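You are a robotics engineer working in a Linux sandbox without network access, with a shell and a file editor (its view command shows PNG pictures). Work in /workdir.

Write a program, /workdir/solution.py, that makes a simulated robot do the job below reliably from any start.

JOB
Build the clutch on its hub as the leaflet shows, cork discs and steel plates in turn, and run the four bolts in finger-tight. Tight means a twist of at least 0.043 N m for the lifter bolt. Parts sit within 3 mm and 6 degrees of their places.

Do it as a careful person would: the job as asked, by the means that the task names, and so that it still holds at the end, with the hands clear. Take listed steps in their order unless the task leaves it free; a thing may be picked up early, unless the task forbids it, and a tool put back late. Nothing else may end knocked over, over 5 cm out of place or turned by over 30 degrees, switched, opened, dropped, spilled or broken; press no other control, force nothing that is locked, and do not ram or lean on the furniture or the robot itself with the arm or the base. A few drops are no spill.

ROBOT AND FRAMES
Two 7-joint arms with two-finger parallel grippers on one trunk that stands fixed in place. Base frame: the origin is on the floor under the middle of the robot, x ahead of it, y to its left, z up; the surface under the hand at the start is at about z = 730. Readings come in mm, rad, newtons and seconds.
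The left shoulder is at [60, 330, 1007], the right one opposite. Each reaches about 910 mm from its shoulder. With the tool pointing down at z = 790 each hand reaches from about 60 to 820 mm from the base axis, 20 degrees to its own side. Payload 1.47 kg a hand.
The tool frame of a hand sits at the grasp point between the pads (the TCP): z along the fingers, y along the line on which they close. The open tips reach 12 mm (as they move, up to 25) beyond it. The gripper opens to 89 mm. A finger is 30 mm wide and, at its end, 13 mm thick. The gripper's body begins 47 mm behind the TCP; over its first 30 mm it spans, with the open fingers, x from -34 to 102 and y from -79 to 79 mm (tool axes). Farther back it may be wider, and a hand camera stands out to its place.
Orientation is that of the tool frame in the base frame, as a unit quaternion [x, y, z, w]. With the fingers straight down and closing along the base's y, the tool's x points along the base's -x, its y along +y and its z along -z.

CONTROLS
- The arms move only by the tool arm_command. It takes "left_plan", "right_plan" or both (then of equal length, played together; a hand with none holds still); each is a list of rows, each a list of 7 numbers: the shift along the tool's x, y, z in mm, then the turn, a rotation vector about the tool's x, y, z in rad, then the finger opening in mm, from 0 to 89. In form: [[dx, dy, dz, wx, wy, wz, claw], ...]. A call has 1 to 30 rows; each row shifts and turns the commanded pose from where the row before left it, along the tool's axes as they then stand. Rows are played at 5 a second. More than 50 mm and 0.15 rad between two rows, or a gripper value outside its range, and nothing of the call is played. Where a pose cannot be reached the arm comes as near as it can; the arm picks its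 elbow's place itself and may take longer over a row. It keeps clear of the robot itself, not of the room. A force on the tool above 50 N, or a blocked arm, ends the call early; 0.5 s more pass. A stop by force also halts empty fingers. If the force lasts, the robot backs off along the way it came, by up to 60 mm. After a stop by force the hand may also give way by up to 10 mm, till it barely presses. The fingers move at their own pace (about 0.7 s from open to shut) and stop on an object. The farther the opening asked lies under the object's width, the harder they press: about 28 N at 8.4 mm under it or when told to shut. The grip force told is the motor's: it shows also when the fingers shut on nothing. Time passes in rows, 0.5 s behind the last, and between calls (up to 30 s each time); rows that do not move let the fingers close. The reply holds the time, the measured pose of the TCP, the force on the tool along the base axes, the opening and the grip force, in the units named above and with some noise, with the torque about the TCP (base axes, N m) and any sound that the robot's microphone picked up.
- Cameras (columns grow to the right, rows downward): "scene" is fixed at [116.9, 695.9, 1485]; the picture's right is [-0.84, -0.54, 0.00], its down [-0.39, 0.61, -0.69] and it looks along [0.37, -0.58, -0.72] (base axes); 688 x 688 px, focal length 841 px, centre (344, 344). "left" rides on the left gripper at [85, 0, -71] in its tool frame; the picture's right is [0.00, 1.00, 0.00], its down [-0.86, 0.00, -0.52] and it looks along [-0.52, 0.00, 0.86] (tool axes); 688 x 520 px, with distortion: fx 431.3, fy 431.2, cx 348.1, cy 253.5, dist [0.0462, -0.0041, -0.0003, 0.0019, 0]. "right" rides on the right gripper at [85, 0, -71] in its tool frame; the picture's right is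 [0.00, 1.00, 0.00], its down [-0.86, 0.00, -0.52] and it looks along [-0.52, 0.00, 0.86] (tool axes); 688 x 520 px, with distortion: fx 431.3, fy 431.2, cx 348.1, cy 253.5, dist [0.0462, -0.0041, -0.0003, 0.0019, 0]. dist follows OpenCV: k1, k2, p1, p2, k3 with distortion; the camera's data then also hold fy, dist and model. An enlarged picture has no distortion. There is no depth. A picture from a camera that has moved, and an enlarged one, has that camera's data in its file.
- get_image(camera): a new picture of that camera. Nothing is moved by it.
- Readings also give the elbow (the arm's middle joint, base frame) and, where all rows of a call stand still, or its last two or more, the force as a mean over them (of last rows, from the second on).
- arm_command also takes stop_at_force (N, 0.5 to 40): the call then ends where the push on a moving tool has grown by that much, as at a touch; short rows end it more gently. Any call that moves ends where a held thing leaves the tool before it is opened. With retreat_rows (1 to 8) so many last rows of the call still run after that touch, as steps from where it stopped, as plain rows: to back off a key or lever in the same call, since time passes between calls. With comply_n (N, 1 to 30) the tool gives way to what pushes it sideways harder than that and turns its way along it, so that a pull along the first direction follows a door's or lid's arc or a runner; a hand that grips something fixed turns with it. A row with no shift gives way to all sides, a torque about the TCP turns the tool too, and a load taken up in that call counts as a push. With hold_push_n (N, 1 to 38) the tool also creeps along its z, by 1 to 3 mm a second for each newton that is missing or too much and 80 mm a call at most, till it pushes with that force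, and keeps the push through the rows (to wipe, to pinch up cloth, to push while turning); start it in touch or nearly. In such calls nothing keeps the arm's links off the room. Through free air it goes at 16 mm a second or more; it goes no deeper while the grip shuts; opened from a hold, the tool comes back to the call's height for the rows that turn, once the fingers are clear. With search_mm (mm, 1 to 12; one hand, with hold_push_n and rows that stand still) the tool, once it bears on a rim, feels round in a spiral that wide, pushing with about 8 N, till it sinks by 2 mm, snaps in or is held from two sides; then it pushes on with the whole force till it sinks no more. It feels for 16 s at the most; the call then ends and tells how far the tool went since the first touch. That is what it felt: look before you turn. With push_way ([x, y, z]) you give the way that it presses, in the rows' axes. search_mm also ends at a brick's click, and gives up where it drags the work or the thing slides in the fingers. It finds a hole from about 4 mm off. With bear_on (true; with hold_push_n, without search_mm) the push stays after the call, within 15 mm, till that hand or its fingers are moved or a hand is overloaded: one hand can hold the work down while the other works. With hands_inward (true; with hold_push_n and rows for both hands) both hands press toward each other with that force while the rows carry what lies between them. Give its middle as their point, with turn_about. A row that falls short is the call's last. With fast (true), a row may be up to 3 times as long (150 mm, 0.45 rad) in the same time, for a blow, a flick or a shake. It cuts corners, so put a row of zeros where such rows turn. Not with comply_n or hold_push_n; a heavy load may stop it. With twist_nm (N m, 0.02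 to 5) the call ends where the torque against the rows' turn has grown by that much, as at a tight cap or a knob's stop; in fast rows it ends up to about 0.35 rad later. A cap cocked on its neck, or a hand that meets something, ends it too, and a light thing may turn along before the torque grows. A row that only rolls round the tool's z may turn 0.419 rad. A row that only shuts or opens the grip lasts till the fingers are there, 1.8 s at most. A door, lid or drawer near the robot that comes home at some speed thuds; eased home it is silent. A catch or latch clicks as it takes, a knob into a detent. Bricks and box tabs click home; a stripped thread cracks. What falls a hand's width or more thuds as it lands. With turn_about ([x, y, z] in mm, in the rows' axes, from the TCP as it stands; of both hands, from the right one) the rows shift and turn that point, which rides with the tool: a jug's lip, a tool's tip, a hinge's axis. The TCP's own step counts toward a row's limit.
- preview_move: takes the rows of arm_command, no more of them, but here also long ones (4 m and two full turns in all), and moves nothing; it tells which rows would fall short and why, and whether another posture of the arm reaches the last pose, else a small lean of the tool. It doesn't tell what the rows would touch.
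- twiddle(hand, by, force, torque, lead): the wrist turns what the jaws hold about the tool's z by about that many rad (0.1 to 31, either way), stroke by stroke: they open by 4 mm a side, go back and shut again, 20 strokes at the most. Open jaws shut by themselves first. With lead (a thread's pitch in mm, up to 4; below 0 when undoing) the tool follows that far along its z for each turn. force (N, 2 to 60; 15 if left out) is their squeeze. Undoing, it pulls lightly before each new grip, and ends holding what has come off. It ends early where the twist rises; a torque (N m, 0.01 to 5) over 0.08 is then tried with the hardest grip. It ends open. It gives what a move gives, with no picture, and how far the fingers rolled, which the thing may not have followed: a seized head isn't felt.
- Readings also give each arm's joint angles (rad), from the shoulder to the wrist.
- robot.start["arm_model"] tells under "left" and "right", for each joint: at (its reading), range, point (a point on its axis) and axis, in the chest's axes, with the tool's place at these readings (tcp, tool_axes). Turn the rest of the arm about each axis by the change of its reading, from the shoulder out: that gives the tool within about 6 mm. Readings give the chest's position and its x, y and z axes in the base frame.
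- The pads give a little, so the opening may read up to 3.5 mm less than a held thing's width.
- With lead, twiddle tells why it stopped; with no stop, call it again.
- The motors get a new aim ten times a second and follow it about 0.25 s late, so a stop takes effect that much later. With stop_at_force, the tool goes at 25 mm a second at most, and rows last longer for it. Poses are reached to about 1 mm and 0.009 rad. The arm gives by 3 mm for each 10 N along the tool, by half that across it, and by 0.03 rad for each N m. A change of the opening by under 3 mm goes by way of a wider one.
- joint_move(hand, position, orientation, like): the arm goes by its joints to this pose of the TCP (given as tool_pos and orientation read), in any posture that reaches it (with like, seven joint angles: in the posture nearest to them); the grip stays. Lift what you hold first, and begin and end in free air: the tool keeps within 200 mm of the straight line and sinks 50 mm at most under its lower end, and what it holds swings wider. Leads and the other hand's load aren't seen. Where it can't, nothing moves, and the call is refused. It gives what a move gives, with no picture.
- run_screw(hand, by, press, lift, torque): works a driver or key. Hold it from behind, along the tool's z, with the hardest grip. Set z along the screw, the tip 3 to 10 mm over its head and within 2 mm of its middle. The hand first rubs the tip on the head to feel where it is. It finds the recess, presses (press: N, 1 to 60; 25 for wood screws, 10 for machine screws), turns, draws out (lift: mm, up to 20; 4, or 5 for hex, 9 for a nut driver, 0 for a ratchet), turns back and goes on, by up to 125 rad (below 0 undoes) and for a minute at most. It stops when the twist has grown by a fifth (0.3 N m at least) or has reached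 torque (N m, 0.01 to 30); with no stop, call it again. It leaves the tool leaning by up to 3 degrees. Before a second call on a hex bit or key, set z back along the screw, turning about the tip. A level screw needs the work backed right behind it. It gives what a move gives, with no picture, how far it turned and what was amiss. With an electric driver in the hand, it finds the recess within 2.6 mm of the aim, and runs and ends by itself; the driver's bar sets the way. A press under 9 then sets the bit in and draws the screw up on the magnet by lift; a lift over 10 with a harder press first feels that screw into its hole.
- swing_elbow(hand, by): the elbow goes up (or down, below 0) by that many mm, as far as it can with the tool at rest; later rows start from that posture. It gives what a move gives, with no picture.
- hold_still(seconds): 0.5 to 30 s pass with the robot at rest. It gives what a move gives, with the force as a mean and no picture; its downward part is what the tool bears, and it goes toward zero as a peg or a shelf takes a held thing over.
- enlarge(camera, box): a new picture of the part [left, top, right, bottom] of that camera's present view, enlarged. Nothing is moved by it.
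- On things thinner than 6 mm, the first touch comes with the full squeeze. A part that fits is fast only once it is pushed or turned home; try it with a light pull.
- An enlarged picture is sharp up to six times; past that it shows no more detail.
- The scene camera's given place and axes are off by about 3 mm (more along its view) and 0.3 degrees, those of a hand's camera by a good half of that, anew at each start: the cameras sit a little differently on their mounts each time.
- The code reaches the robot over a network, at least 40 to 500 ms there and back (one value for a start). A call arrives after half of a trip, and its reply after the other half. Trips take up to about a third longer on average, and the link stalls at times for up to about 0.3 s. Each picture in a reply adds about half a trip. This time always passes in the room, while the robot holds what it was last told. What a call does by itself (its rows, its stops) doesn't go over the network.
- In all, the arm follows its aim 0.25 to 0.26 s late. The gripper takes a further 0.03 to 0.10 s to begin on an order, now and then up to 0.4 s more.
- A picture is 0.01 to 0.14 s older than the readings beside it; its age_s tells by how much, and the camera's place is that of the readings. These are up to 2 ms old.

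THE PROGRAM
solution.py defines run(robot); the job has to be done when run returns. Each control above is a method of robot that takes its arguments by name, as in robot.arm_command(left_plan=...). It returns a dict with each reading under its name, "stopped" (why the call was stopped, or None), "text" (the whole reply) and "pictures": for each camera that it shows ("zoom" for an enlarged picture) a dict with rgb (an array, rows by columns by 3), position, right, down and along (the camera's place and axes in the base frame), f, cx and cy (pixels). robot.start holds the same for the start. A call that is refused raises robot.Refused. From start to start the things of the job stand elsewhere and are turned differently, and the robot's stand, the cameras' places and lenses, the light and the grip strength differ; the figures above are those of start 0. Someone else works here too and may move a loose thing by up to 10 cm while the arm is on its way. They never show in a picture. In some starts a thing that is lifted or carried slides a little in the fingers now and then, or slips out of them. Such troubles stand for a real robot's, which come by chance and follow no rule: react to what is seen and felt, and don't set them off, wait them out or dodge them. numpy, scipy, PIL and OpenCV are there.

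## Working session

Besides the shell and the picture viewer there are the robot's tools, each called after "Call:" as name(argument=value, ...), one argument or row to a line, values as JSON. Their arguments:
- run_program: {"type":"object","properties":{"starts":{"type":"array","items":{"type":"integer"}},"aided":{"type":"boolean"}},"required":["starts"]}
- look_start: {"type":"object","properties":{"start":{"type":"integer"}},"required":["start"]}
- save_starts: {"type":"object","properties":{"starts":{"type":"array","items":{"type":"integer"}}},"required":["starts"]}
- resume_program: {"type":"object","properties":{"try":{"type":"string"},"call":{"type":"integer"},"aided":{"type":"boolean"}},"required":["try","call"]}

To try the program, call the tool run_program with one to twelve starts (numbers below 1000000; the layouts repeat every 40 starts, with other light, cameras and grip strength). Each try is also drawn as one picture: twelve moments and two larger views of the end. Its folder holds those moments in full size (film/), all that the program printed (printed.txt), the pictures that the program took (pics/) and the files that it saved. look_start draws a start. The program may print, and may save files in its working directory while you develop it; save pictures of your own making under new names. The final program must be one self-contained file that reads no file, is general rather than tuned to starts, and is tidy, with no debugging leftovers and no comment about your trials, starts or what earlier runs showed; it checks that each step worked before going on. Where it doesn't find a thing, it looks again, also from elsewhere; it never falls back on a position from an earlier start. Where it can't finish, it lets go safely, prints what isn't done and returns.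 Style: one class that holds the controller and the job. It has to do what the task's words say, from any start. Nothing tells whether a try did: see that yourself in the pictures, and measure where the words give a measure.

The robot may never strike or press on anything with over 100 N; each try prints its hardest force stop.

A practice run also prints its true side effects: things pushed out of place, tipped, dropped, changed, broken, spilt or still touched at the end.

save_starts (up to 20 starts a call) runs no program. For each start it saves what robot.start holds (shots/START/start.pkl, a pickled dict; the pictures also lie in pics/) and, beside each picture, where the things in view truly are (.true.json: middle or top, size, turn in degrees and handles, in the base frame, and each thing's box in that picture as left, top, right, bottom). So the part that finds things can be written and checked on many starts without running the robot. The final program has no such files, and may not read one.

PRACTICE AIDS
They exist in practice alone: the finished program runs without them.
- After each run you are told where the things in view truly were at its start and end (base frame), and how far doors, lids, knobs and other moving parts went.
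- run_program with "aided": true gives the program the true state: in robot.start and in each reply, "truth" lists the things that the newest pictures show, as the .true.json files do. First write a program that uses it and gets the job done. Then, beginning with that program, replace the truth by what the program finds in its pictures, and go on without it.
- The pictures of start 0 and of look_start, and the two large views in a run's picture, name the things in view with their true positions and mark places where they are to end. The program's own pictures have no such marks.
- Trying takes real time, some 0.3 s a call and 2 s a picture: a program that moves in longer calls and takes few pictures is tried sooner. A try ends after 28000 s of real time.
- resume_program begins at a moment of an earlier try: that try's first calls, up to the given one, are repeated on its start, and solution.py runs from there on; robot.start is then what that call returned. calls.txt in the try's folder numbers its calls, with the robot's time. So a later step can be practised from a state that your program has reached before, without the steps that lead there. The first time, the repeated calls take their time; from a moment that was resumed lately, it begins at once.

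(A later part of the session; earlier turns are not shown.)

View /workdir/view/a.png

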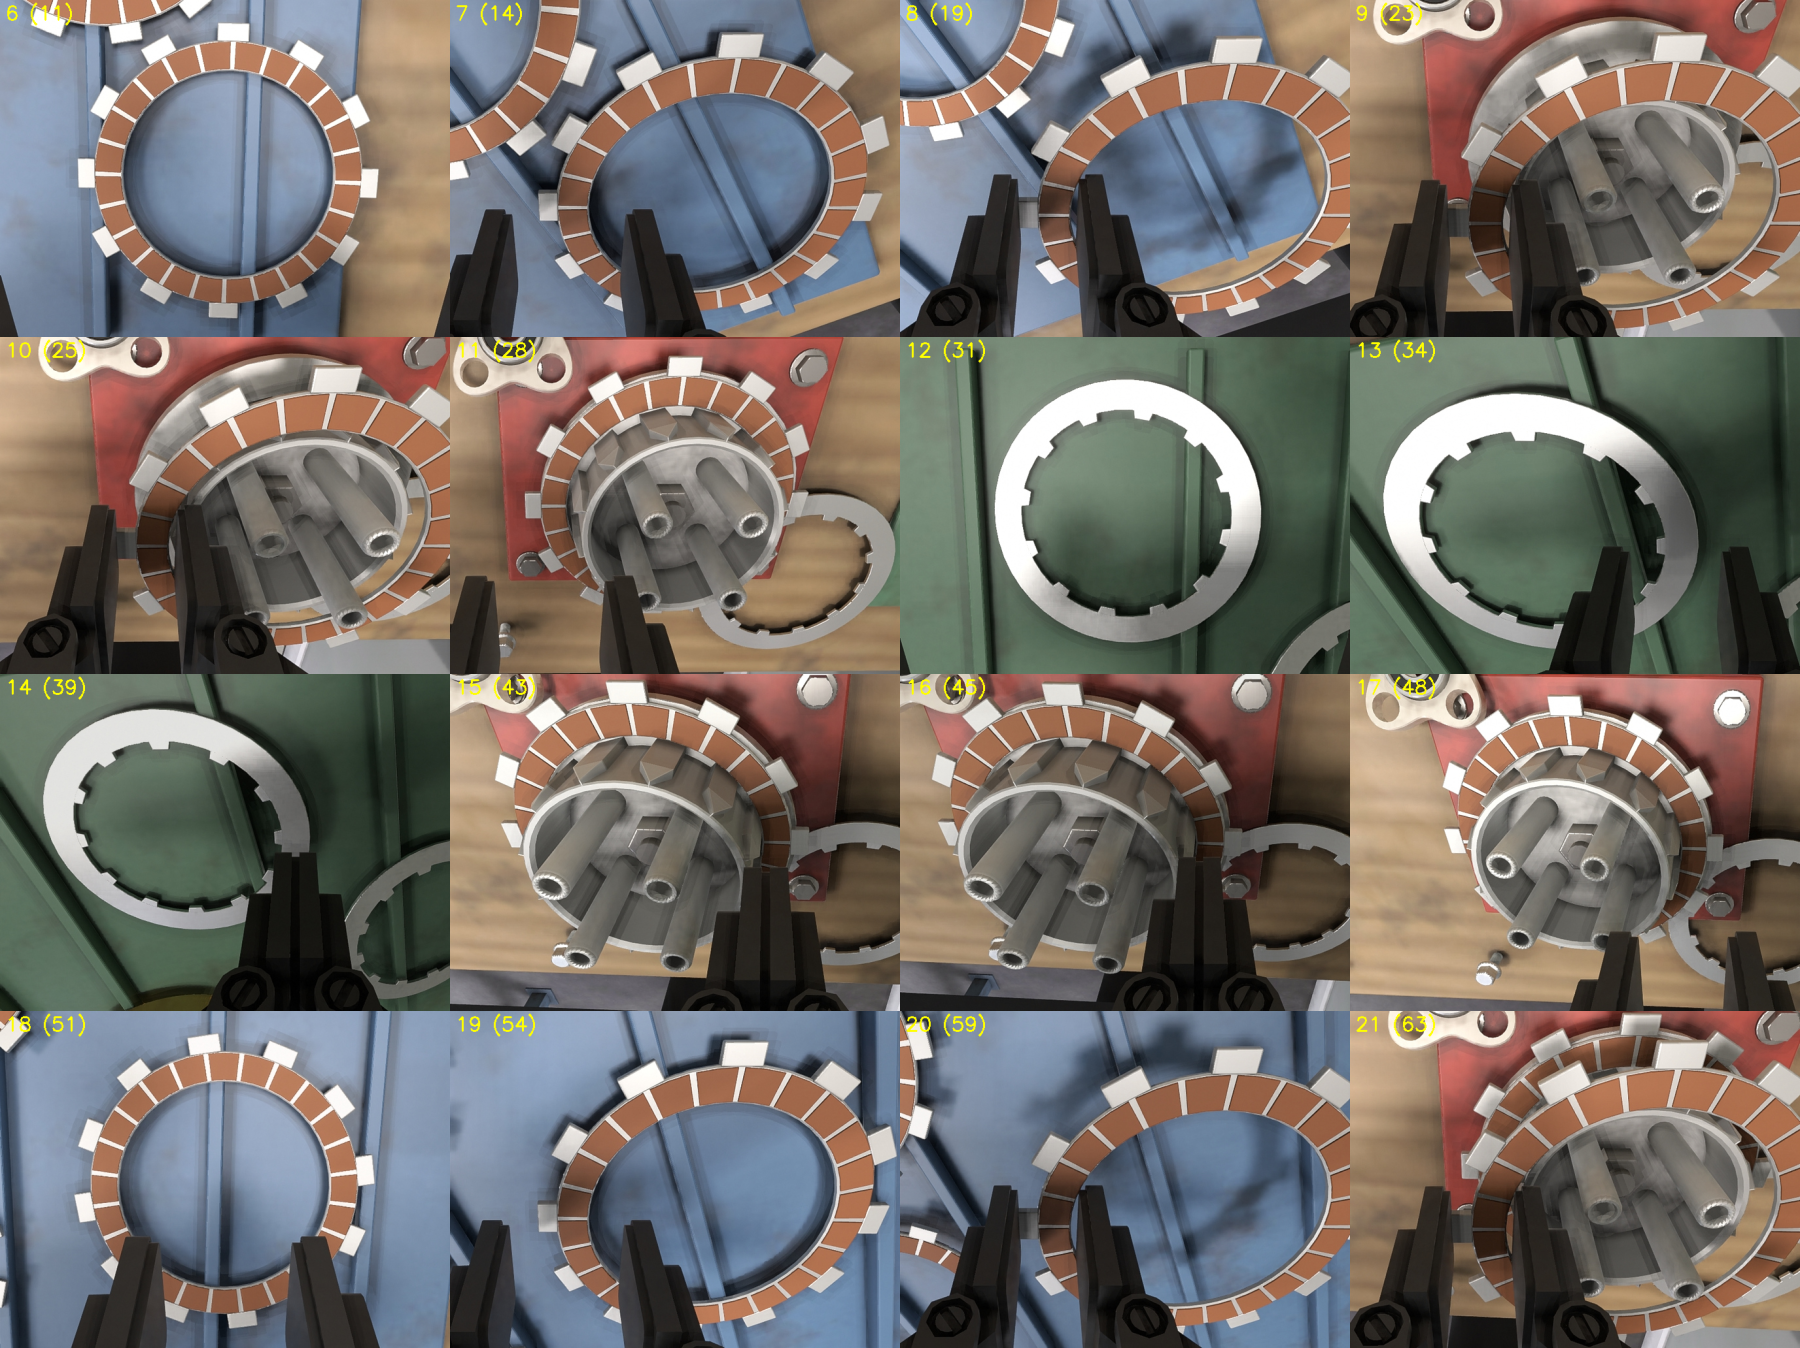

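```bash
cd /workdir && ls -la . src dev runs | head -120 && wc -l src/*.py dev/*.py
```

```text
.:
total 72
drwxr-xr-x  9 agent agent  4096 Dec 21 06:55 .
drwxr-xr-x 22 root  root   4096 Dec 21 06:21 ..
drwxr-xr-x  3 agent agent  4096 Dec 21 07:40 dev
drwxr-xr-x  2 agent agent  4096 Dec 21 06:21 pics
drwxr-xr-x 33 agent agent  4096 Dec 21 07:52 runs
drwxr-xr-x 42 agent agent  4096 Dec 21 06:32 shots
-rw-r--r--  1 agent agent 36695 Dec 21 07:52 solution.py
drwxr-xr-x  2 agent agent  4096 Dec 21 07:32 src
drwxr-xr-x  3 agent agent  4096 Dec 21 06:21 start0
drwxr-xr-x  2 agent agent  4096 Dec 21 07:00 view

dev:
total 148
drwxr-xr-x 3 agent agent  4096 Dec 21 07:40 .
drwxr-xr-x 9 agent agent  4096 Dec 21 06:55 ..
drwxr-xr-x 2 agent agent  4096 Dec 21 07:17 __pycache__
-rw-r--r-- 1 agent agent   449 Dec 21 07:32 build.py
-rw-r--r-- 1 agent agent   911 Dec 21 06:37 e1.py
-rw-r--r-- 1 agent agent  1705 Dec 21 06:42 e2.py
-rw-r--r-- 1 agent agent   710 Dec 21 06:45 e3.py
-rw-r--r-- 1 agent agent   548 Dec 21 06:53 e4.py
-rw-r--r-- 1 agent agent  3373 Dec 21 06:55 e5.py
-rw-r--r-- 1 agent agent  3534 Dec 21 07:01 e6.py
-rw-r--r-- 1 agent agent  1690 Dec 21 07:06 e7.py
-rw-r--r-- 1 agent agent  1842 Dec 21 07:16 e8.py
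-rw-r--r-- 1 agent agent  1665 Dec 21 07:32 hooks.py
-rw-r--r-- 1 agent agent  2188 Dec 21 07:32 lib.py
-rw-r--r-- 1 agent agent  1103 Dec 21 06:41 m_hub.py
-rw-r--r-- 1 agent agent  2034 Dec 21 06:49 m_noise.py
-rw-r--r-- 1 agent agent  1771 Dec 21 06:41 m_parts.py
-rw-r--r-- 1 agent agent  3319 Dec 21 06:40 meas.py
-rw-r--r-- 1 agent agent   609 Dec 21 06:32 mont.py
-rw-r--r-- 1 agent agent 23374 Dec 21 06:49 noise.pkl
-rw-r--r-- 1 agent agent   288 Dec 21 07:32 show.py
-rw-r--r-- 1 agent agent  1198 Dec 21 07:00 t1.py
-rw-r--r-- 1 agent agent   855 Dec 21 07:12 t2.py
-rw-r--r-- 1 agent agent   479 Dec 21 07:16 t3.py
-rw-r--r-- 1 agent agent  2943 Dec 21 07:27 t4.py
-rw-r--r-- 1 agent agent  2175 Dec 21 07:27 t5.py
-rw-r--r-- 1 agent agent  1169 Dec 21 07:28 t6.py
-rw-r--r-- 1 agent agent   412 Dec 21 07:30 t7.py
-rw-r--r-- 1 agent agent   240 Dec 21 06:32 truth.py
-rw-r--r-- 1 agent agent  3811 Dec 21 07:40 x1.py
-rw-r--r-- 1 agent agent  2134 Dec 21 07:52 x2.py
-rw-r--r-- 1 agent agent  2541 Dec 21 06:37 xlib.py

runs:
total 132
drwxr-xr-x 33 agent agent 4096 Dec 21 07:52 .
drwxr-xr-x  9 agent agent 4096 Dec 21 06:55 ..
drwxr-xr-x  4 agent agent 4096 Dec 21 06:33 003_start0
drwxr-xr-x  4 agent agent 4096 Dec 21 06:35 004_start0
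drwxr-xr-x  4 agent agent 4096 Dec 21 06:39 005_start0
drwxr-xr-x  4 agent agent 4096 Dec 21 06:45 006_start0
drwxr-xr-x  4 agent agent 4096 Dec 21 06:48 007_start0
drwxr-xr-x  4 agent agent 4096 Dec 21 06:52 008_start0
drwxr-xr-x  4 agent agent 4096 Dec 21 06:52 008_start1
drwxr-xr-x  4 agent agent 4096 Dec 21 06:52 008_start2
drwxr-xr-x  4 agent agent 4096 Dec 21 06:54 009_start0
drwxr-xr-x  4 agent agent 4096 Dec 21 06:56 010_start0
drwxr-xr-x  4 agent agent 4096 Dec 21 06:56 010_start20
drwxr-xr-x  4 agent agent 4096 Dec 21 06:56 010_start27
drwxr-xr-x  4 agent agent 4096 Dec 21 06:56 010_start35
drwxr-xr-x  4 agent agent 4096 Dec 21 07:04 011_start0
drwxr-xr-x  4 agent agent 4096 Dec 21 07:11 012_start0
drwxr-xr-x  4 agent agent 4096 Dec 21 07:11 012_start12
drwxr-xr-x  4 agent agent 4096 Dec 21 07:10 012_start15
drwxr-xr-x  4 agent agent 4096 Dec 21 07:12 012_start2
drwxr-xr-x  4 agent agent 4096 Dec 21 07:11 012_start20
drwxr-xr-x  4 agent agent 4096 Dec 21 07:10 012_start21
drwxr-xr-x  4 agent agent 4096 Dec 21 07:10 012_start22
drwxr-xr-x  4 agent agent 4096 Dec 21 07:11 012_start23
drwxr-xr-x  4 agent agent 4096 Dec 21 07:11 012_start3
drwxr-xr-x  4 agent agent 4096 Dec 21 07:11 012_start6
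drwxr-xr-x  4 agent agent 4096 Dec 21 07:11 012_start8
drwxr-xr-x  4 agent agent 4096 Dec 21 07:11 012_start9
drwxr-xr-x  4 agent agent 4096 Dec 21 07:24 013_start0
drwxr-xr-x  4 agent agent 4096 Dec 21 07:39 014_start0
drwxr-xr-x  4 agent agent 4096 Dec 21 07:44 015_start0
drwxr-xr-x  4 agent agent 4096 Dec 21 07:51 016_start0
drwxr-xr-x  4 agent agent 4096 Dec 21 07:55 017_start0

src:
total 48
drwxr-xr-x 2 agent agent  4096 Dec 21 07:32 .
drwxr-xr-x 9 agent agent  4096 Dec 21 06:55 ..
-rw-r--r-- 1 agent agent  2152 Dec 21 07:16 a_base.py
-rw-r--r-- 1 agent agent  4760 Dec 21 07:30 b_shapes.py
-rw-r--r-- 1 agent agent 10156 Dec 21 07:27 c_fit.py
-rw-r--r-- 1 agent agent  5757 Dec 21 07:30 d_hand.py
-rw-r--r-- 1 agent agent  6256 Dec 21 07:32 m_core.py
   89 src/a_base.py
   99 src/b_shapes.py
  217 src/c_fit.py
  117 src/d_hand.py
  125 src/m_core.py
    8 dev/build.py
   16 dev/e1.py
   30 dev/e2.py
   13 dev/e3.py
   11 dev/e4.py
   52 dev/e5.py
   56 dev/e6.py
   32 dev/e7.py
   34 dev/e8.py
   28 dev/hooks.py
   38 dev/lib.py
   21 dev/m_hub.py
   32 dev/m_noise.py
   25 dev/m_parts.py
   54 dev/meas.py
   12 dev/mont.py
    3 dev/show.py
   22 dev/t1.py
   15 dev/t2.py
    7 dev/t3.py
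   41 dev/t4.py
   32 dev/t5.py
   15 dev/t6.py
    6 dev/t7.py
    7 dev/truth.py
   51 dev/x1.py
   24 dev/x2.py
   39 dev/xlib.py
 1371 total
```

```bash
cd /workdir && cat src/a_base.py src/b_shapes.py
```

```text
"""Builds a multi-plate clutch on its hub with two arms and their hand cameras.

Lengths are in mm, angles in radians unless a name or a docstring says degrees.
A pose is a pair (position, rotation matrix).
"""
from types import SimpleNamespace as Record

import cv2
import numpy as np
from scipy.spatial.transform import Rotation

HANDS = ("left", "right")
UP = np.array([0.0, 0.0, 1.0])
FINGERS_DOWN = np.diag([-1.0, 1.0, -1.0])
TABLE = 730.0


# ---------------------------------------------------------------- geometry

def unit(v):
    v = np.asarray(v, float)
    return v / np.maximum(np.linalg.norm(v, axis=-1, keepdims=True), 1e-9)


def norm(v):
    return np.linalg.norm(v, axis=-1)


def turn(vector):
    """Rotation matrix of a rotation vector."""
    return cv2.Rodrigues(np.array(vector, float))[0]


def turn_of(matrix):
    return Rotation.from_matrix(matrix).as_rotvec()


def about_x(degrees):
    return turn([np.radians(degrees), 0, 0])


def about_y(degrees):
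    return turn([0, np.radians(degrees), 0])


def about_z(degrees):
    return turn([0, 0, np.radians(degrees)])


def swing(start, end):
    """The shortest rotation that takes one direction to another."""
    axis = np.cross(unit(start), unit(end))
    if norm(axis) < 1e-9:
        axis = np.cross(unit(start), [0.6, 0.8, 0.0]) * 1e-8
    return turn(unit(axis * 1e6) * np.arctan2(norm(axis), unit(start) @ unit(end)))


def degrees_between(a, b):
    return np.degrees(np.arccos(np.clip(unit(a) @ unit(b), -1, 1)))


def wrap(value, period=360.0):
    return (value + period / 2) % period - period / 2


def heading(v):
    """Degrees from the x axis to a vector, seen from above."""
    return np.degrees(np.arctan2(v[1], v[0]))


def spoke(degrees):
    a = np.radians(degrees)
    return np.stack([np.cos(a), np.sin(a), 0 * a], -1)


def to_world(pose, points):
    return np.asarray(points, float) @ pose[1].T + pose[0]


def to_local(pose, points):
    return (np.asarray(points, float) - pose[0]) @ pose[1]


def compose(outer, inner):
    return to_world(outer, inner[0]), outer[1] @ inner[1]


def inverse(pose):
    return -pose[1].T @ pose[0], pose[1].T


# ------------------------------------------------------------------ shapes
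# A shape has its origin under its middle and z along its axis. It is a set of
# edge points (place, tangent, normal of the wall, +1 for an upper edge or -1
# for a lower one, 1 if the edge looks the same at any turn about z) and a set
# of tubes (x, y, inner radius, outer radius, bottom, top) that hide edges.

def arc(radius, degrees, centre=(0, 0), hole=False):
    """Points of a circle at the given angles, with the normals of its wall."""
    way = spoke(np.asarray(degrees, float).ravel())
    return way * radius + [*centre, 0], -way if hole else way


def circle(radius, count, centre=(0, 0), hole=False):
    return arc(radius, (np.arange(count) + 0.5) * 360 / count, centre, hole)


def repeated(points, normals, count, first=0.0):
    turns = [about_z(first + 360 / count * k) for k in range(count)]
    flat = [np.c_[np.array(a, float), np.zeros(len(a))] for a in (points, normals)]
    return tuple(np.vstack([a @ t.T for t in turns]) for a in flat)


def edge(contour, z, side=1, is_round=False):
    points, normals = contour
    tags = np.tile([side, is_round], (len(points), 1))
    return np.c_[points + z * UP, np.cross(UP, normals), normals, tags]


def wall(contour, bottom, top, is_round=False):
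    return np.vstack([edge(contour, top, 1, is_round), edge(contour, bottom, -1, is_round)])


def shape(edges, tubes, period, flanks=()):
    tubes = np.array(tubes, float)
    return Record(edges=np.vstack(edges), tubes=tubes, period=period, flanks=flanks,
                  radius=(norm(tubes[:, :2]) + tubes[:, 3]).max(), height=tubes[:, 5].max())


def twelfths(*offsets):
    return np.add.outer(np.arange(12) * 30.0, offsets)


def teeth(root, tip, width):
    """Tips and flanks of twelve square teeth."""
    way, half, middle = np.sign(tip - root), width / 2, (root + tip) / 2
    return repeated([(tip, -half / 2), (tip, half / 2), (middle, -half), (middle, half)],
                    [(way, 0), (way, 0), (0, -1), (0, 1)], 12)


def star_rim():
    half = np.array([(20.4, 5), (22.2, 9), (23.2, 14.3), (22.5, 18.7)])
    slant = spoke(np.array([-25.0, -21, 0, 22]))[:, :2]
    return repeated([(19, 0), *half, (21.1, 21.1), *half[:, ::-1]],
                    [(1, 0), *slant, (0.707, 0.707), *slant[:, ::-1]], 4)


def hub_shape():
    sides = ([(58.6, y) for y in range(-60, 61, 15)], [(x, 68.4) for x in range(-48, 49, 16)])
    edges = [wall(circle(51.8, 60), FLANGE_TOP - 4, FLANGE_TOP, True),
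             edge(circle(36.1, 48), DRUM_TOP, 1, True),
             edge(circle(34.2, 48, hole=True), DRUM_TOP, 1, True),
             edge(repeated(sides[0], [(1, 0)] * len(sides[0]), 2), 0),
             edge(repeated(sides[1], [(0, 1)] * len(sides[1]), 2), 0)]
    edges += [edge(circle(3.15, 12, p, hole=True), POST_TOP) for p in POSTS]
    posts = [(*p, 0, 5, 30, POST_TOP) for p in POSTS]
    tubes = [(0, 0, 0, 51.8, FLANGE_TOP - 4, FLANGE_TOP), (0, 0, 34.2, 36.1, FLANGE_TOP, DRUM_TOP),
             (0, 0, 34.2, 39, FLANGE_TOP, DRUM_TOP - 6), (0, 0, 0, 25, 0, FLANGE_TOP)]
    return shape(edges, tubes + posts, 180, [(*p, 5, DRUM_TOP + 2, POST_TOP - 2) for p in POSTS])


POST = 14.85
POSTS = [(POST, POST), (-POST, -POST), (-POST, POST), (POST, -POST)]
FLANGE_TOP, DRUM_TOP, POST_TOP = 26.0, 51.8, 71.6
BASE_TOP = TABLE + 8
SHAPES = {
    "hub": hub_shape(),
    "cork": shape([edge(arc(50.7, twelfths(3.5, 11, 19, 26.5)), 3, 1, True),
                   edge(circle(40.7, 48, hole=True), 3, 1, True),
                   edge(circle(40.05, 48, hole=True), 2.1, 1, True),
                   edge(circle(40.05, 48, hole=True), 0.7, -1, True),
                   edge(teeth(52, 57, 11.2), 2.3)],
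                  [(0, 0, 40.1, 51, 0, 3)], 30),
    "steel": shape([wall(circle(51.1, 72), 0, 2, True),
                    wall(arc(40.2, twelfths(8, 15, 22), hole=True), 0, 2, True),
                    edge(teeth(40.2, 37.3, 6.2), 2)],
                   [(0, 0, 40.2, 51.1, 0, 2)], 30),
    "gold": shape([edge(circle(51.5, 60), 13.4, 1, True), edge(circle(52.9, 60), 12, 1, True),
                   edge(circle(52.9, 60), 1, -1, True),
                   edge(circle(29.7, 40, hole=True), 12.6, 1, True),
                   edge(circle(11.3, 20, hole=True), 3.4, 1, True),
                   *[edge(circle(5.5, 12, p, hole=True), 3.4) for p in POSTS]],
                  [(0, 0, 29.3, 53, 0, 12.4), (0, 0, 11.3, 30, 0, 3.4)], 90),
    "star": shape([wall(star_rim(), 0.4, 4.7),
                   edge(circle(10.45, 28), 7.5, 1, True), edge(circle(7, 20), 7.5, 1, True),
                   *[edge(circle(5.5, 12, p, hole=True), 5) for p in POSTS]],
                  [(0, 0, 5, 13, 0, 8), *[(*p, 5.5, 8.5, 0, 5) for p in POSTS]], 90),
}
```

```bash
cd /workdir && cat src/c_fit.py
```

```text
# ------------------------------------------------------ pictures and fitting

def make_view(picture):
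    """A picture without distortion, with the pose of its camera."""
    u, _, v = np.linalg.svd(np.array([picture["right"], picture["down"], picture["along"]]).T)
    rgb = np.asarray(picture["rgb"])
    return Record(rgb=rgb, pose=(np.array(picture["position"], float), u @ v), focal=picture["f"],
                  centre=np.array([picture["cx"], picture["cy"]]) - 0.5, blurred={},
                  free=np.ones(rgb.shape[:2], np.uint8))


def project(view, points):
    local = to_local(view.pose, points)
    return view.centre + view.focal * local[..., :2] / np.maximum(local[..., 2:], 1.0)


def on_level(view, pixels, z):
    """Where the rays through these pixels meet the height z."""
    flat = (np.asarray(pixels, float) - view.centre) / view.focal
    rays = np.concatenate([flat, np.ones_like(flat[..., :1])], -1) @ view.pose[1].T
    return view.pose[0] + rays * ((z - view.pose[0][2]) / np.minimum(rays[..., 2], -1e-3))[..., None]


def sample(image, pixels, border=cv2.BORDER_REPLICATE):
    grid = np.asarray(pixels, np.float32)
    rows = grid.reshape(-1, grid.shape[-2] if grid.ndim > 2 else 1, 2)
    values = cv2.remap(image, rows, None, cv2.INTER_LINEAR, borderMode=border)
    return values.reshape(grid.shape[:-1] + image.shape[2:])


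def in_sight(view, points):
    """Which points fall inside the picture and beside the fingers."""
    return sample(view.free, project(view, points), cv2.BORDER_CONSTANT) > 0


def log_image(view, blur=0.8):
    if blur not in view.blurred:
        smooth = cv2.GaussianBlur(view.rgb.astype(np.float32), (0, 0), blur)
        view.blurred[blur] = np.log(smooth + 25)
    return view.blurred[blur]


def behind_tubes(points, eye, tubes, skin=0.3):
    """Which points the tubes hide from the eye; a negative skin fattens the tubes."""
    way = eye - points
    rise = np.where(abs(way[:, 2]) < 1e-6, 1e-6, way[:, 2])
    hidden = np.zeros(len(points), bool)
    for x, y, inner, outer, bottom, top in tubes:
        ends = np.sort([(bottom + skin - points[:, 2]) / rise, (top - skin - points[:, 2]) / rise], 0)
        first, last = np.clip(ends, 0, 1)
        start, flat = points[:, :2] - (x, y), way[:, :2]
        nearest = np.clip(-(start * flat).sum(1) / ((flat ** 2).sum(1) + 1e-9), first, last)
        near, *far = (norm(start + t[:, None] * flat) for t in (nearest, first, last))
        hidden |= (last > first) & (near < outer - skin) & (np.maximum(*far) > inner + skin)
    return hidden


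def behind_things(points, view, things, skin=-0.8):
    hidden = np.zeros(len(points), bool)
    for thing in things:
        hidden |= behind_tubes(to_local(thing.pose, points), to_local(thing.pose, view.pose[0]),
                               SHAPES[thing.kind].tubes, skin)
    return hidden


def outline(view, kind, pose, covers=(), round_only=False):
    """Places and tangents of the edges of a shape that the view shows."""
    model = SHAPES[kind]
    eye = to_local(pose, view.pose[0])
    edges = model.edges[model.edges[:, 10] > 0] if round_only else model.edges
    sight = unit(eye - edges[:, :3])
    edges = edges[(sight[:, 2] * edges[:, 9] > 0) | ((sight * edges[:, 6:9]).sum(1) > 0.1), :6]
    for x, y, radius, bottom, top in model.flanks:
        across = unit(np.cross(UP, eye - [x, y, 0])) * radius
        if abs(unit(eye - [x, y, top])[2]) < 0.96:
            lines = [[*(side * across + [x, y, z]), *UP] for side in (-1, 1)
                     for z in np.arange(bottom, top + 0.1, 2.0)]
            edges = np.vstack([edges, lines])
    edges = edges[~behind_tubes(edges[:, :3], eye, model.tubes)]
    points, tangents = to_world(pose, edges[:, :3]), edges[:, 3:] @ pose[1].T
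    if not len(points):
        return points, tangents
    seen = in_sight(view, points) & ~behind_things(points, view, covers)
    return points[seen], tangents[seen]


def edge_frames(view, points, tangents, origin):
    """Pixels, their normals, and how far each moves along its normal as the pose changes."""
    pixels = project(view, points)
    along = unit(project(view, points + 0.1 * tangents) - pixels)
    normals = np.c_[along[:, 1], -along[:, 0]]
    depth = to_local(view.pose, points)[:, 2:]
    slope = np.c_[view.focal * normals, -((pixels - view.centre) * normals).sum(1)] / depth
    slope = slope @ view.pose[1].T
    return pixels, normals, np.c_[slope, np.cross(points - origin, slope)]


def edge_profiles(view, pixels, normals, reach, step):
    """Offsets along the normals, and the contrast found at each."""
    count = int(np.ceil(reach / step)) + 1
    offsets = np.arange(-count, count + 1) * step
    blur = 0.8 if step < 1.1 else 1.6 if step < 2.2 else 3.0
    values = sample(log_image(view, blur), pixels[:, None] + offsets[:, None] * normals[:, None])
    return offsets[1:-1], norm(values[:, 2:] - values[:, :-2]) * (blur + 0.5) / step


def edge_worth(contrast):
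    return contrast ** 2 / (contrast ** 2 + 0.15 ** 2)


def nearest_edges(view, pixels, normals, reach):
    """Offset of the best edge near each pixel, and how much it can be trusted."""
    step = max(0.5, reach / 8)
    offsets, contrast = edge_profiles(view, pixels, normals, reach * 1.3, step)
    before, here, after = contrast[:, :-2], contrast[:, 1:-1], contrast[:, 2:]
    peaks = here * (here >= before) * (here >= after)
    best = (np.sqrt(peaks) * np.exp(-(offsets[1:-1] / reach) ** 2)).argmax(1)
    rows = np.arange(len(best))
    before, here, after = before[rows, best], here[rows, best], after[rows, best]
    shift = np.clip(0.5 * (before - after) / (before - 2 * here + after - 1e-6), -0.5, 0.5)
    return offsets[1 + best] + shift * step, edge_worth(peaks[rows, best])


def moved(pose, change):
    return pose[0] + change[:3], turn(change[3:]) @ pose[1]


def change_between(start, end):
    return np.r_[end[0] - start[0], turn_of(end[1] @ start[1].T)]


def spread(across, upward, tilt, twist):
    """Covariance of a pose from deviations in mm and degrees."""
    return np.diag(np.r_[across, across, upward, np.radians([tilt, tilt, twist])] ** 2)


def pixels_per_mm(view, point):
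    return view.focal / max(to_local(view.pose, point)[2], 20.0)


def search_pose(view, kind, pose, doubt, covers, round_only):
    """Random search, coarse to fine, for the pose whose edges lie on the most contrast."""
    random = np.random.default_rng(0)
    root = np.linalg.cholesky(doubt)
    for scale in (1.0, 0.4, 0.15):
        points, tangents = outline(view, kind, pose, covers, round_only)
        if len(points) < 12:
            break
        pixels, normals, slopes = edge_frames(view, points, tangents, pose[0])
        slopes = slopes @ root * scale
        reach = min(3 * norm(slopes).max(), 90)
        if reach < 2.5:
            break
        step = max(0.7, reach / 22)
        offsets, contrast = edge_profiles(view, pixels, normals, reach, step)
        worth = edge_worth(contrast) + 0.25 * np.minimum(contrast, 1)
        worth[:, [0, -1]] = 0
        trials, rows = random.normal(size=(2500, 6)), np.arange(len(points))
        trials[0] = 0
        for jitter in (0.3, 0.18, 0.1, 0.05, 0):
            columns = np.rint((trials @ slopes.T - offsets[0]) / step).astype(int)
            scores = worth[rows, np.clip(columns, 0, len(offsets) - 1)].mean(1)
            elite = trials[np.argsort(0.004 * (trials ** 2).sum(1) - scores)[:25]]
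            trials = np.vstack([elite, np.repeat(elite, 24, 0) + jitter * random.normal(size=(600, 6))])
        pose = moved(pose, root @ elite[0] * scale)
    return pose


def polish_pose(view, kind, pose, prior, doubt, covers, round_only=False):
    """Robust least squares on the nearest edges; gives pose, covariance and share of edges met."""
    weight = np.linalg.inv(doubt)
    fine = 0.5 + 0.12 * pixels_per_mm(view, pose[0])
    for reach in fine * np.array([3.0, 2.2, 1.6, 1.6]):
        points, tangents = outline(view, kind, pose, covers, round_only)
        if len(points) < 12:
            return pose, doubt, 0.0
        pixels, normals, slopes = edge_frames(view, points, tangents, pose[0])
        offsets, trust = nearest_edges(view, pixels, normals, reach)
        change, strayed = np.zeros(6), change_between(prior, pose)
        for _ in range(4):
            misses = offsets - slopes @ change
            weights = trust / (1 + (misses / (0.4 * reach)) ** 2) ** 2 / (1.5 * fine) ** 2
            system = slopes.T @ (slopes * weights[:, None]) + weight
            change = np.linalg.solve(system, slopes.T @ (weights * offsets) - weight @ strayed)
        pose = moved(pose, change)
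    met = trust * np.exp(-0.5 * (misses / fine) ** 2)
    return pose, np.linalg.inv(system), met.sum() / max(len(met), 30)


def best_twist(view, kind, pose, covers):
    """The turn about a shape's own axis at which its edges fit best."""
    period = SHAPES[kind].period
    reach = 1 + 0.6 * pixels_per_mm(view, pose[0])
    best = (-1.0, pose)
    for angle in np.arange(24) * period / 24 - period / 2:
        trial = (pose[0], pose[1] @ about_z(angle))
        points, tangents = outline(view, kind, trial, covers)
        if len(points) >= 12:
            offsets, trust = nearest_edges(view, *edge_frames(view, points, tangents, pose[0])[:2], reach)
            score = (trust * np.exp(-(offsets / reach) ** 2)).mean()
            if score > best[0]:
                best = (score, trial)
    return best[1]


def fit(view, kind, pose, doubt, covers=(), any_twist=False):
    """The thing of this kind that the view shows near a pose."""
    found = search_pose(view, kind, pose, doubt, covers, any_twist)
    if any_twist:
        found, rough, _ = polish_pose(view, kind, found, pose, doubt, covers, True)
        twisted = best_twist(view, kind, found, covers)
        pose, found = (pose[0], pose[1] @ found[1].T @ twisted[1]), twisted
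        found = search_pose(view, kind, found, 2 * rough + spread(0.4, 0.6, 1, 1), covers, False)
    found, doubt, score = polish_pose(view, kind, found, pose, doubt, covers)
    return Record(kind=kind, pose=found, doubt=doubt, score=score)
```

```bash
cd /workdir && cat src/d_hand.py src/m_core.py
```

```text
# ------------------------------------------------------------- hand and arm

CAMERA_WAY = unit([-0.5175, 0, 0.8557])
MOUNT = (np.array([85.0, 0, -71]), np.array([[0, 1, 0], np.cross(CAMERA_WAY, [0, 1, 0]), CAMERA_WAY]).T)
FRAME = np.array([688, 520])
LENS_FOCAL, LENS_CENTRE = 431.3, np.array([348.1, 253.5])
WIDE_OPEN = 89.0


def tip_reach(opening):
    """How far the finger tips stand beyond the tool's origin."""
    return np.sqrt(52.7 ** 2 - (opening / 2 - 9.5) ** 2) - 27.3


def hand_boxes(opening):
    """Boxes (low corner, high corner) that fill the hand, in its tool frame; fingers first."""
    half, tip = opening / 2, tip_reach(opening)
    finger = [((-16, half, tip - 41), (16, half + 7, tip)),
              ((-8, half + 7, tip - 50), (8, half + 14, tip - 8)),
              ((-16, half, -60), (16, half + 32, tip - 41)),
              ((-16, 0, -95), (16, 87, -43))]
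    mirrored = [((x0, -y1, z0), (x1, -y0, z1)) for (x0, y0, z0), (x1, y1, z1) in finger]
    body = [((-38, -52, -160), (38, 52, -46)), ((30, -16, -102), (109, 16, -60)),
            ((-58, -25, -122), (-30, 25, -80)), ((-48, -48, -290), (48, 48, -160))]
    return np.array([box for pair in zip(finger, mirrored) for box in pair] + body, float)


def box_corners(box):
    return np.array([(x, y, z) for x in box[:, 0] for y in box[:, 1] for z in box[:, 2]])


def finger_outline(opening):
    """Places and tangents of the fingers' outline as the hand camera sees it."""
    half, tip = opening / 2, tip_reach(opening)
    rows = []
    for side in (-1, 1):
        rows += [(x, side * half, tip - 1.2, 1, 0, 0) for x in np.arange(-10, 10.1, 1.5)]
        rows += [(-15, side * half, tip - z, 0, 0, 1) for z in np.arange(6, 26, 1.5)]
        rows += [(16, side * (half + 6.8), tip - z, 0, 0, 1) for z in np.arange(5, 17, 1.5)]
        rows += [(15.03, side * (half + y), tip - 1.38, 0, 1, 0) for y in np.arange(3, 6.1, 0.4)]
    rows = np.array(rows)
    return rows[:, :3], rows[:, 3:]


def mount_from_fingers(views, opening):
    """The pose of a hand camera in its tool frame that puts the fingers where these views show them."""
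    points, tangents = finger_outline(opening)
    shift = np.zeros(3)
    for search in (2.5, 0.5, 0):
        found = []
        for view in views:
            view.pose = (MOUNT[0] + shift, MOUNT[1])
            seen = in_sight(view, points)
            pixels, normals, slopes = edge_frames(view, points[seen], tangents[seen], 0)
            found.append((view, pixels, normals, -slopes[:, :3]))
        slopes = np.vstack([item[3] for item in found])
        if search:
            reach = 9 * search * norm(slopes).max() / 3
            profiles = [edge_profiles(*item[:3], reach, reach / 40) for item in found]
            offsets, worth = profiles[0][0], np.minimum(np.vstack([p[1] for p in profiles]), 1)
            trials = np.random.default_rng(0).normal(size=(20000, 3)) * search
            columns = np.rint((trials @ slopes.T - offsets[0]) / (reach / 40)).astype(int)
            scores = worth[np.arange(len(worth)), np.clip(columns, 0, len(offsets) - 1)].mean(1)
            shift = shift + trials[scores.argmax()]
        else:
            offsets, trust = np.hstack([nearest_edges(*item[:3], 4.0) for item in found])
            shift = shift + np.linalg.lstsq(slopes * trust[:, None], offsets * trust, rcond=None)[0]
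    return MOUNT[0] + shift, MOUNT[1]


def arm_chain(model, angles):
    """Points and axes of the joints, and the tool's pose, for these joint angles."""
    origin, axes = model.chest, np.eye(3)
    points, ways = [], []
    for way, point, angle in zip(model.axes, model.points, angles - model.at):
        points.append(axes @ point + origin)
        ways.append(axes @ way)
        step = turn(way * angle)
        origin, axes = origin + axes @ (point - step @ point), axes @ step
    return np.array(points), np.array(ways), compose((origin, axes), model.tool)


def arm_angles(model, pose, lean=0.0):
    """Joint angles for a tool pose with the elbow up and leaning inward by so many mm, or None."""
    wrist = pose[0] - 247 * pose[1][:, 2] - model.shoulder
    if norm(wrist) > 720:
        return None
    bearing = heading(wrist)
    inward = spoke(bearing + 90) * model.side
    angles = np.array([model.side * np.radians(bearing), 0.2, 0, 1.7, 0, 1.5, 0])
    left = arm_chain(model, angles)[2][1].T @ pose[1]
    angles[6] = model.side * np.arctan2(left[1, 0] - left[0, 1], left[0, 0] + left[1, 1])
    for leaning in (False, True) if lean else (False,):
        for _ in range(30):
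            points, ways, tool = arm_chain(model, angles)
            if leaning:
                row = np.r_[np.cross(ways[:3], points[3] - points[:3]) @ inward, 0, 0, 0, 0]
                off = lean - (points[3] - model.shoulder) @ inward
            else:
                row, off = np.eye(7)[2] * 200, -200 * angles[2]
            miss = np.r_[pose[0] - tool[0], 200 * turn_of(pose[1] @ tool[1].T), off]
            if norm(miss) < 0.05:
                break
            slopes = np.vstack([np.cross(ways, tool[0] - points).T, 200 * ways.T, row])
            step = np.linalg.solve(slopes.T @ slopes + 9 * np.eye(7), slopes.T @ miss)
            angles = angles + step * min(1, 0.4 / abs(step).max())
    angles[6] = wrap(angles[6], 2 * np.pi)
    inside = (angles > model.limits[:, 0] + 0.1) & (angles < model.limits[:, 1] - 0.1)
    return angles if norm(miss[:6]) < 0.3 and inside.all() and angles[3] > 0.6 else None


def forearm_edge(points, ways):
    """The least y of the right forearm, whose motor stands out sideways at the elbow."""
    along = unit(points[4] - points[3])
    return min((points[3] - 120 * ways[3])[1] - 32, (points[3] + 100 * along - 100 * ways[3])[1] - 45)


# ------------------------------------------------------------------ the job

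class Clutch:
    """Drives the robot and builds the clutch."""

    def __init__(self, robot):
        self.robot = robot
        self.state = dict(robot.start)
        self.arms = {hand: self.read_arm(hand) for hand in HANDS}
        self.aim = {hand: self.measured(hand) for hand in HANDS}
        self.claw = {hand: float(np.clip(self.opening(hand), 0, WIDE_OPEN)) for hand in HANDS}
        self.mount = {hand: MOUNT for hand in HANDS}
        self.bench_edge = -487.0
        self.hub = None

    # -------------------------------------------------------------- readings

    def read_arm(self, hand):
        model = self.state["arm_model"][hand]
        chest, points = np.array(self.state["chest position"], float), np.array(model["point"], float)
        return Record(chest=chest, points=points, axes=unit(model["axis"]), at=np.array(model["at"]),
                      limits=np.array(model["range"]), shoulder=chest + points[0],
                      tool=(np.array(model["tcp"]), np.array(model["tool_axes"]).T),
                      side=1 if hand == "right" else -1)

    def call(self, control, **arguments):
        reply = getattr(self.robot, control)(**arguments)
        self.state.update(reply)
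        return reply

    def measured(self, hand):
        return (np.array(self.state[hand + "_tool_pos"], float),
                Rotation.from_quat(self.state[hand + "_orientation"]).as_matrix())

    def opening(self, hand):
        return self.state[hand + "_opening"]

    def tool(self, hand):
        """Best guess of the tool's pose: the reading and the aim each err by about as much."""
        change = change_between(self.aim[hand], self.measured(hand))
        return moved(self.aim[hand], change * (0.55 if norm(change[:3]) < 3 else 1))

    # ---------------------------------------------------------------- motion

    def play(self, hand, rows, **options):
        """Plays rows; tells whether they ran to their end."""
        rows = [[float(value) for value in row] for row in rows]
        reply = self.call("arm_command", **{hand + "_plan": rows}, **options)
        for row in rows:
            self.aim[hand] = compose(self.aim[hand], (row[:3], turn(row[3:6])))
        gave_way = "hold_push_n" in options or "comply_n" in options
        if reply["stopped"] or gave_way or norm(self.aim[hand][0] - self.measured(hand)[0]) > 8:
            self.aim[hand] = self.measured(hand)
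        return not reply["stopped"]

    def slide(self, hand, pose, step=20.0, **options):
        """Moves the tool along a straight line, so many mm a row."""
        start = self.aim[hand]
        change = change_between(start, pose)
        count = int(max(1, np.ceil(norm(change[:3]) / step), np.ceil(norm(change[3:]) / 0.12)))
        poses = [moved(start, change * k / count) for k in range(count + 1)]
        steps = [compose(inverse(a), b) for a, b in zip(poses, poses[1:])]
        rows = [[*shift, *turn_of(axes), self.claw[hand]] for shift, axes in steps]
        return all(self.play(hand, rows[k:k + 30], **options) for k in range(0, count, 30))

    def shift(self, hand, offset, step=20.0, **options):
        return self.slide(hand, (self.aim[hand][0] + offset, self.aim[hand][1]), step, **options)

    def set_claw(self, hand, opening, rows=1):
        self.claw[hand] = float(np.clip(opening, 0, WIDE_OPEN))
        self.play(hand, [[0, 0, 0, 0, 0, 0, self.claw[hand]]] * rows)

    def posture(self, hand, pose):
        """Joint angles that reach a pose and keep the arm off the wall, or None."""
        for lean in (0, 25, 50, 80):
            angles = arm_angles(self.arms[hand], pose, lean)
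            if angles is None or hand == "left":
                return angles
            if forearm_edge(*arm_chain(self.arms[hand], angles)[:2]) > self.bench_edge:
                return angles
        return None

    def swing_to(self, hand, pose, angles):
        """One move by the joints; tells whether it got there."""
        try:
            reply = self.call("joint_move", hand=hand, position=pose[0].tolist(), like=angles.tolist(),
                              orientation=Rotation.from_matrix(pose[1]).as_quat().tolist())
        except self.robot.Refused:
            return False
        arrived = not reply["stopped"] and norm(self.measured(hand)[0] - pose[0]) < 6
        self.aim[hand] = pose if arrived else self.measured(hand)
        return arrived

    # -------------------------------------------------------------- pictures

    def picture(self, hand, box=(0, 0, *FRAME)):
        reply = self.call("enlarge", camera=hand, box=[int(side) for side in box])
        view = make_view(reply["pictures"]["zoom"])
        view.hand, view.tool = hand, self.tool(hand)
        view.pose = compose(view.tool, self.mount[hand])
        return view

    def look(self, hand, points=None, margin=8.0):
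        """A picture, enlarged to these points and a margin in mm, with the fingers masked out."""
        box = (0, 0, *FRAME)
        if points is not None:
            local = to_local(compose(self.tool(hand), self.mount[hand]), np.atleast_2d(points))
            depth = np.maximum(local[:, 2:], 30)
            pixels, pad = LENS_CENTRE + LENS_FOCAL * local[:, :2] / depth, LENS_FOCAL * margin / depth
            low, high = (np.clip(corner, 0, FRAME) for corner in ((pixels - pad).min(0), (pixels + pad).max(0)))
            size = FRAME * min(1, max(*((high - low) / FRAME), 0.17))
            corner = np.clip((low + high - size) / 2, 0, FRAME - size)
            box = (*corner, *(corner + size))
        view = self.picture(hand, box)
        for block in hand_boxes(min(self.opening(hand), WIDE_OPEN))[:6]:
            corners = project(view, to_world(view.tool, box_corners(block + [[-0.5], [0.5]])))
            cv2.fillConvexPoly(view.free, cv2.convexHull(np.rint(corners).astype(np.int32)), 0)
        return view

    def calibrate(self, hand):
        """Finds where the camera really sits on its hand, from the open fingers in its picture."""
        views = [self.picture(hand, (left, 248, left + 360, 520)) for left in (0, 328)]
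        self.mount[hand] = mount_from_fingers(views, WIDE_OPEN - 0.1)
```

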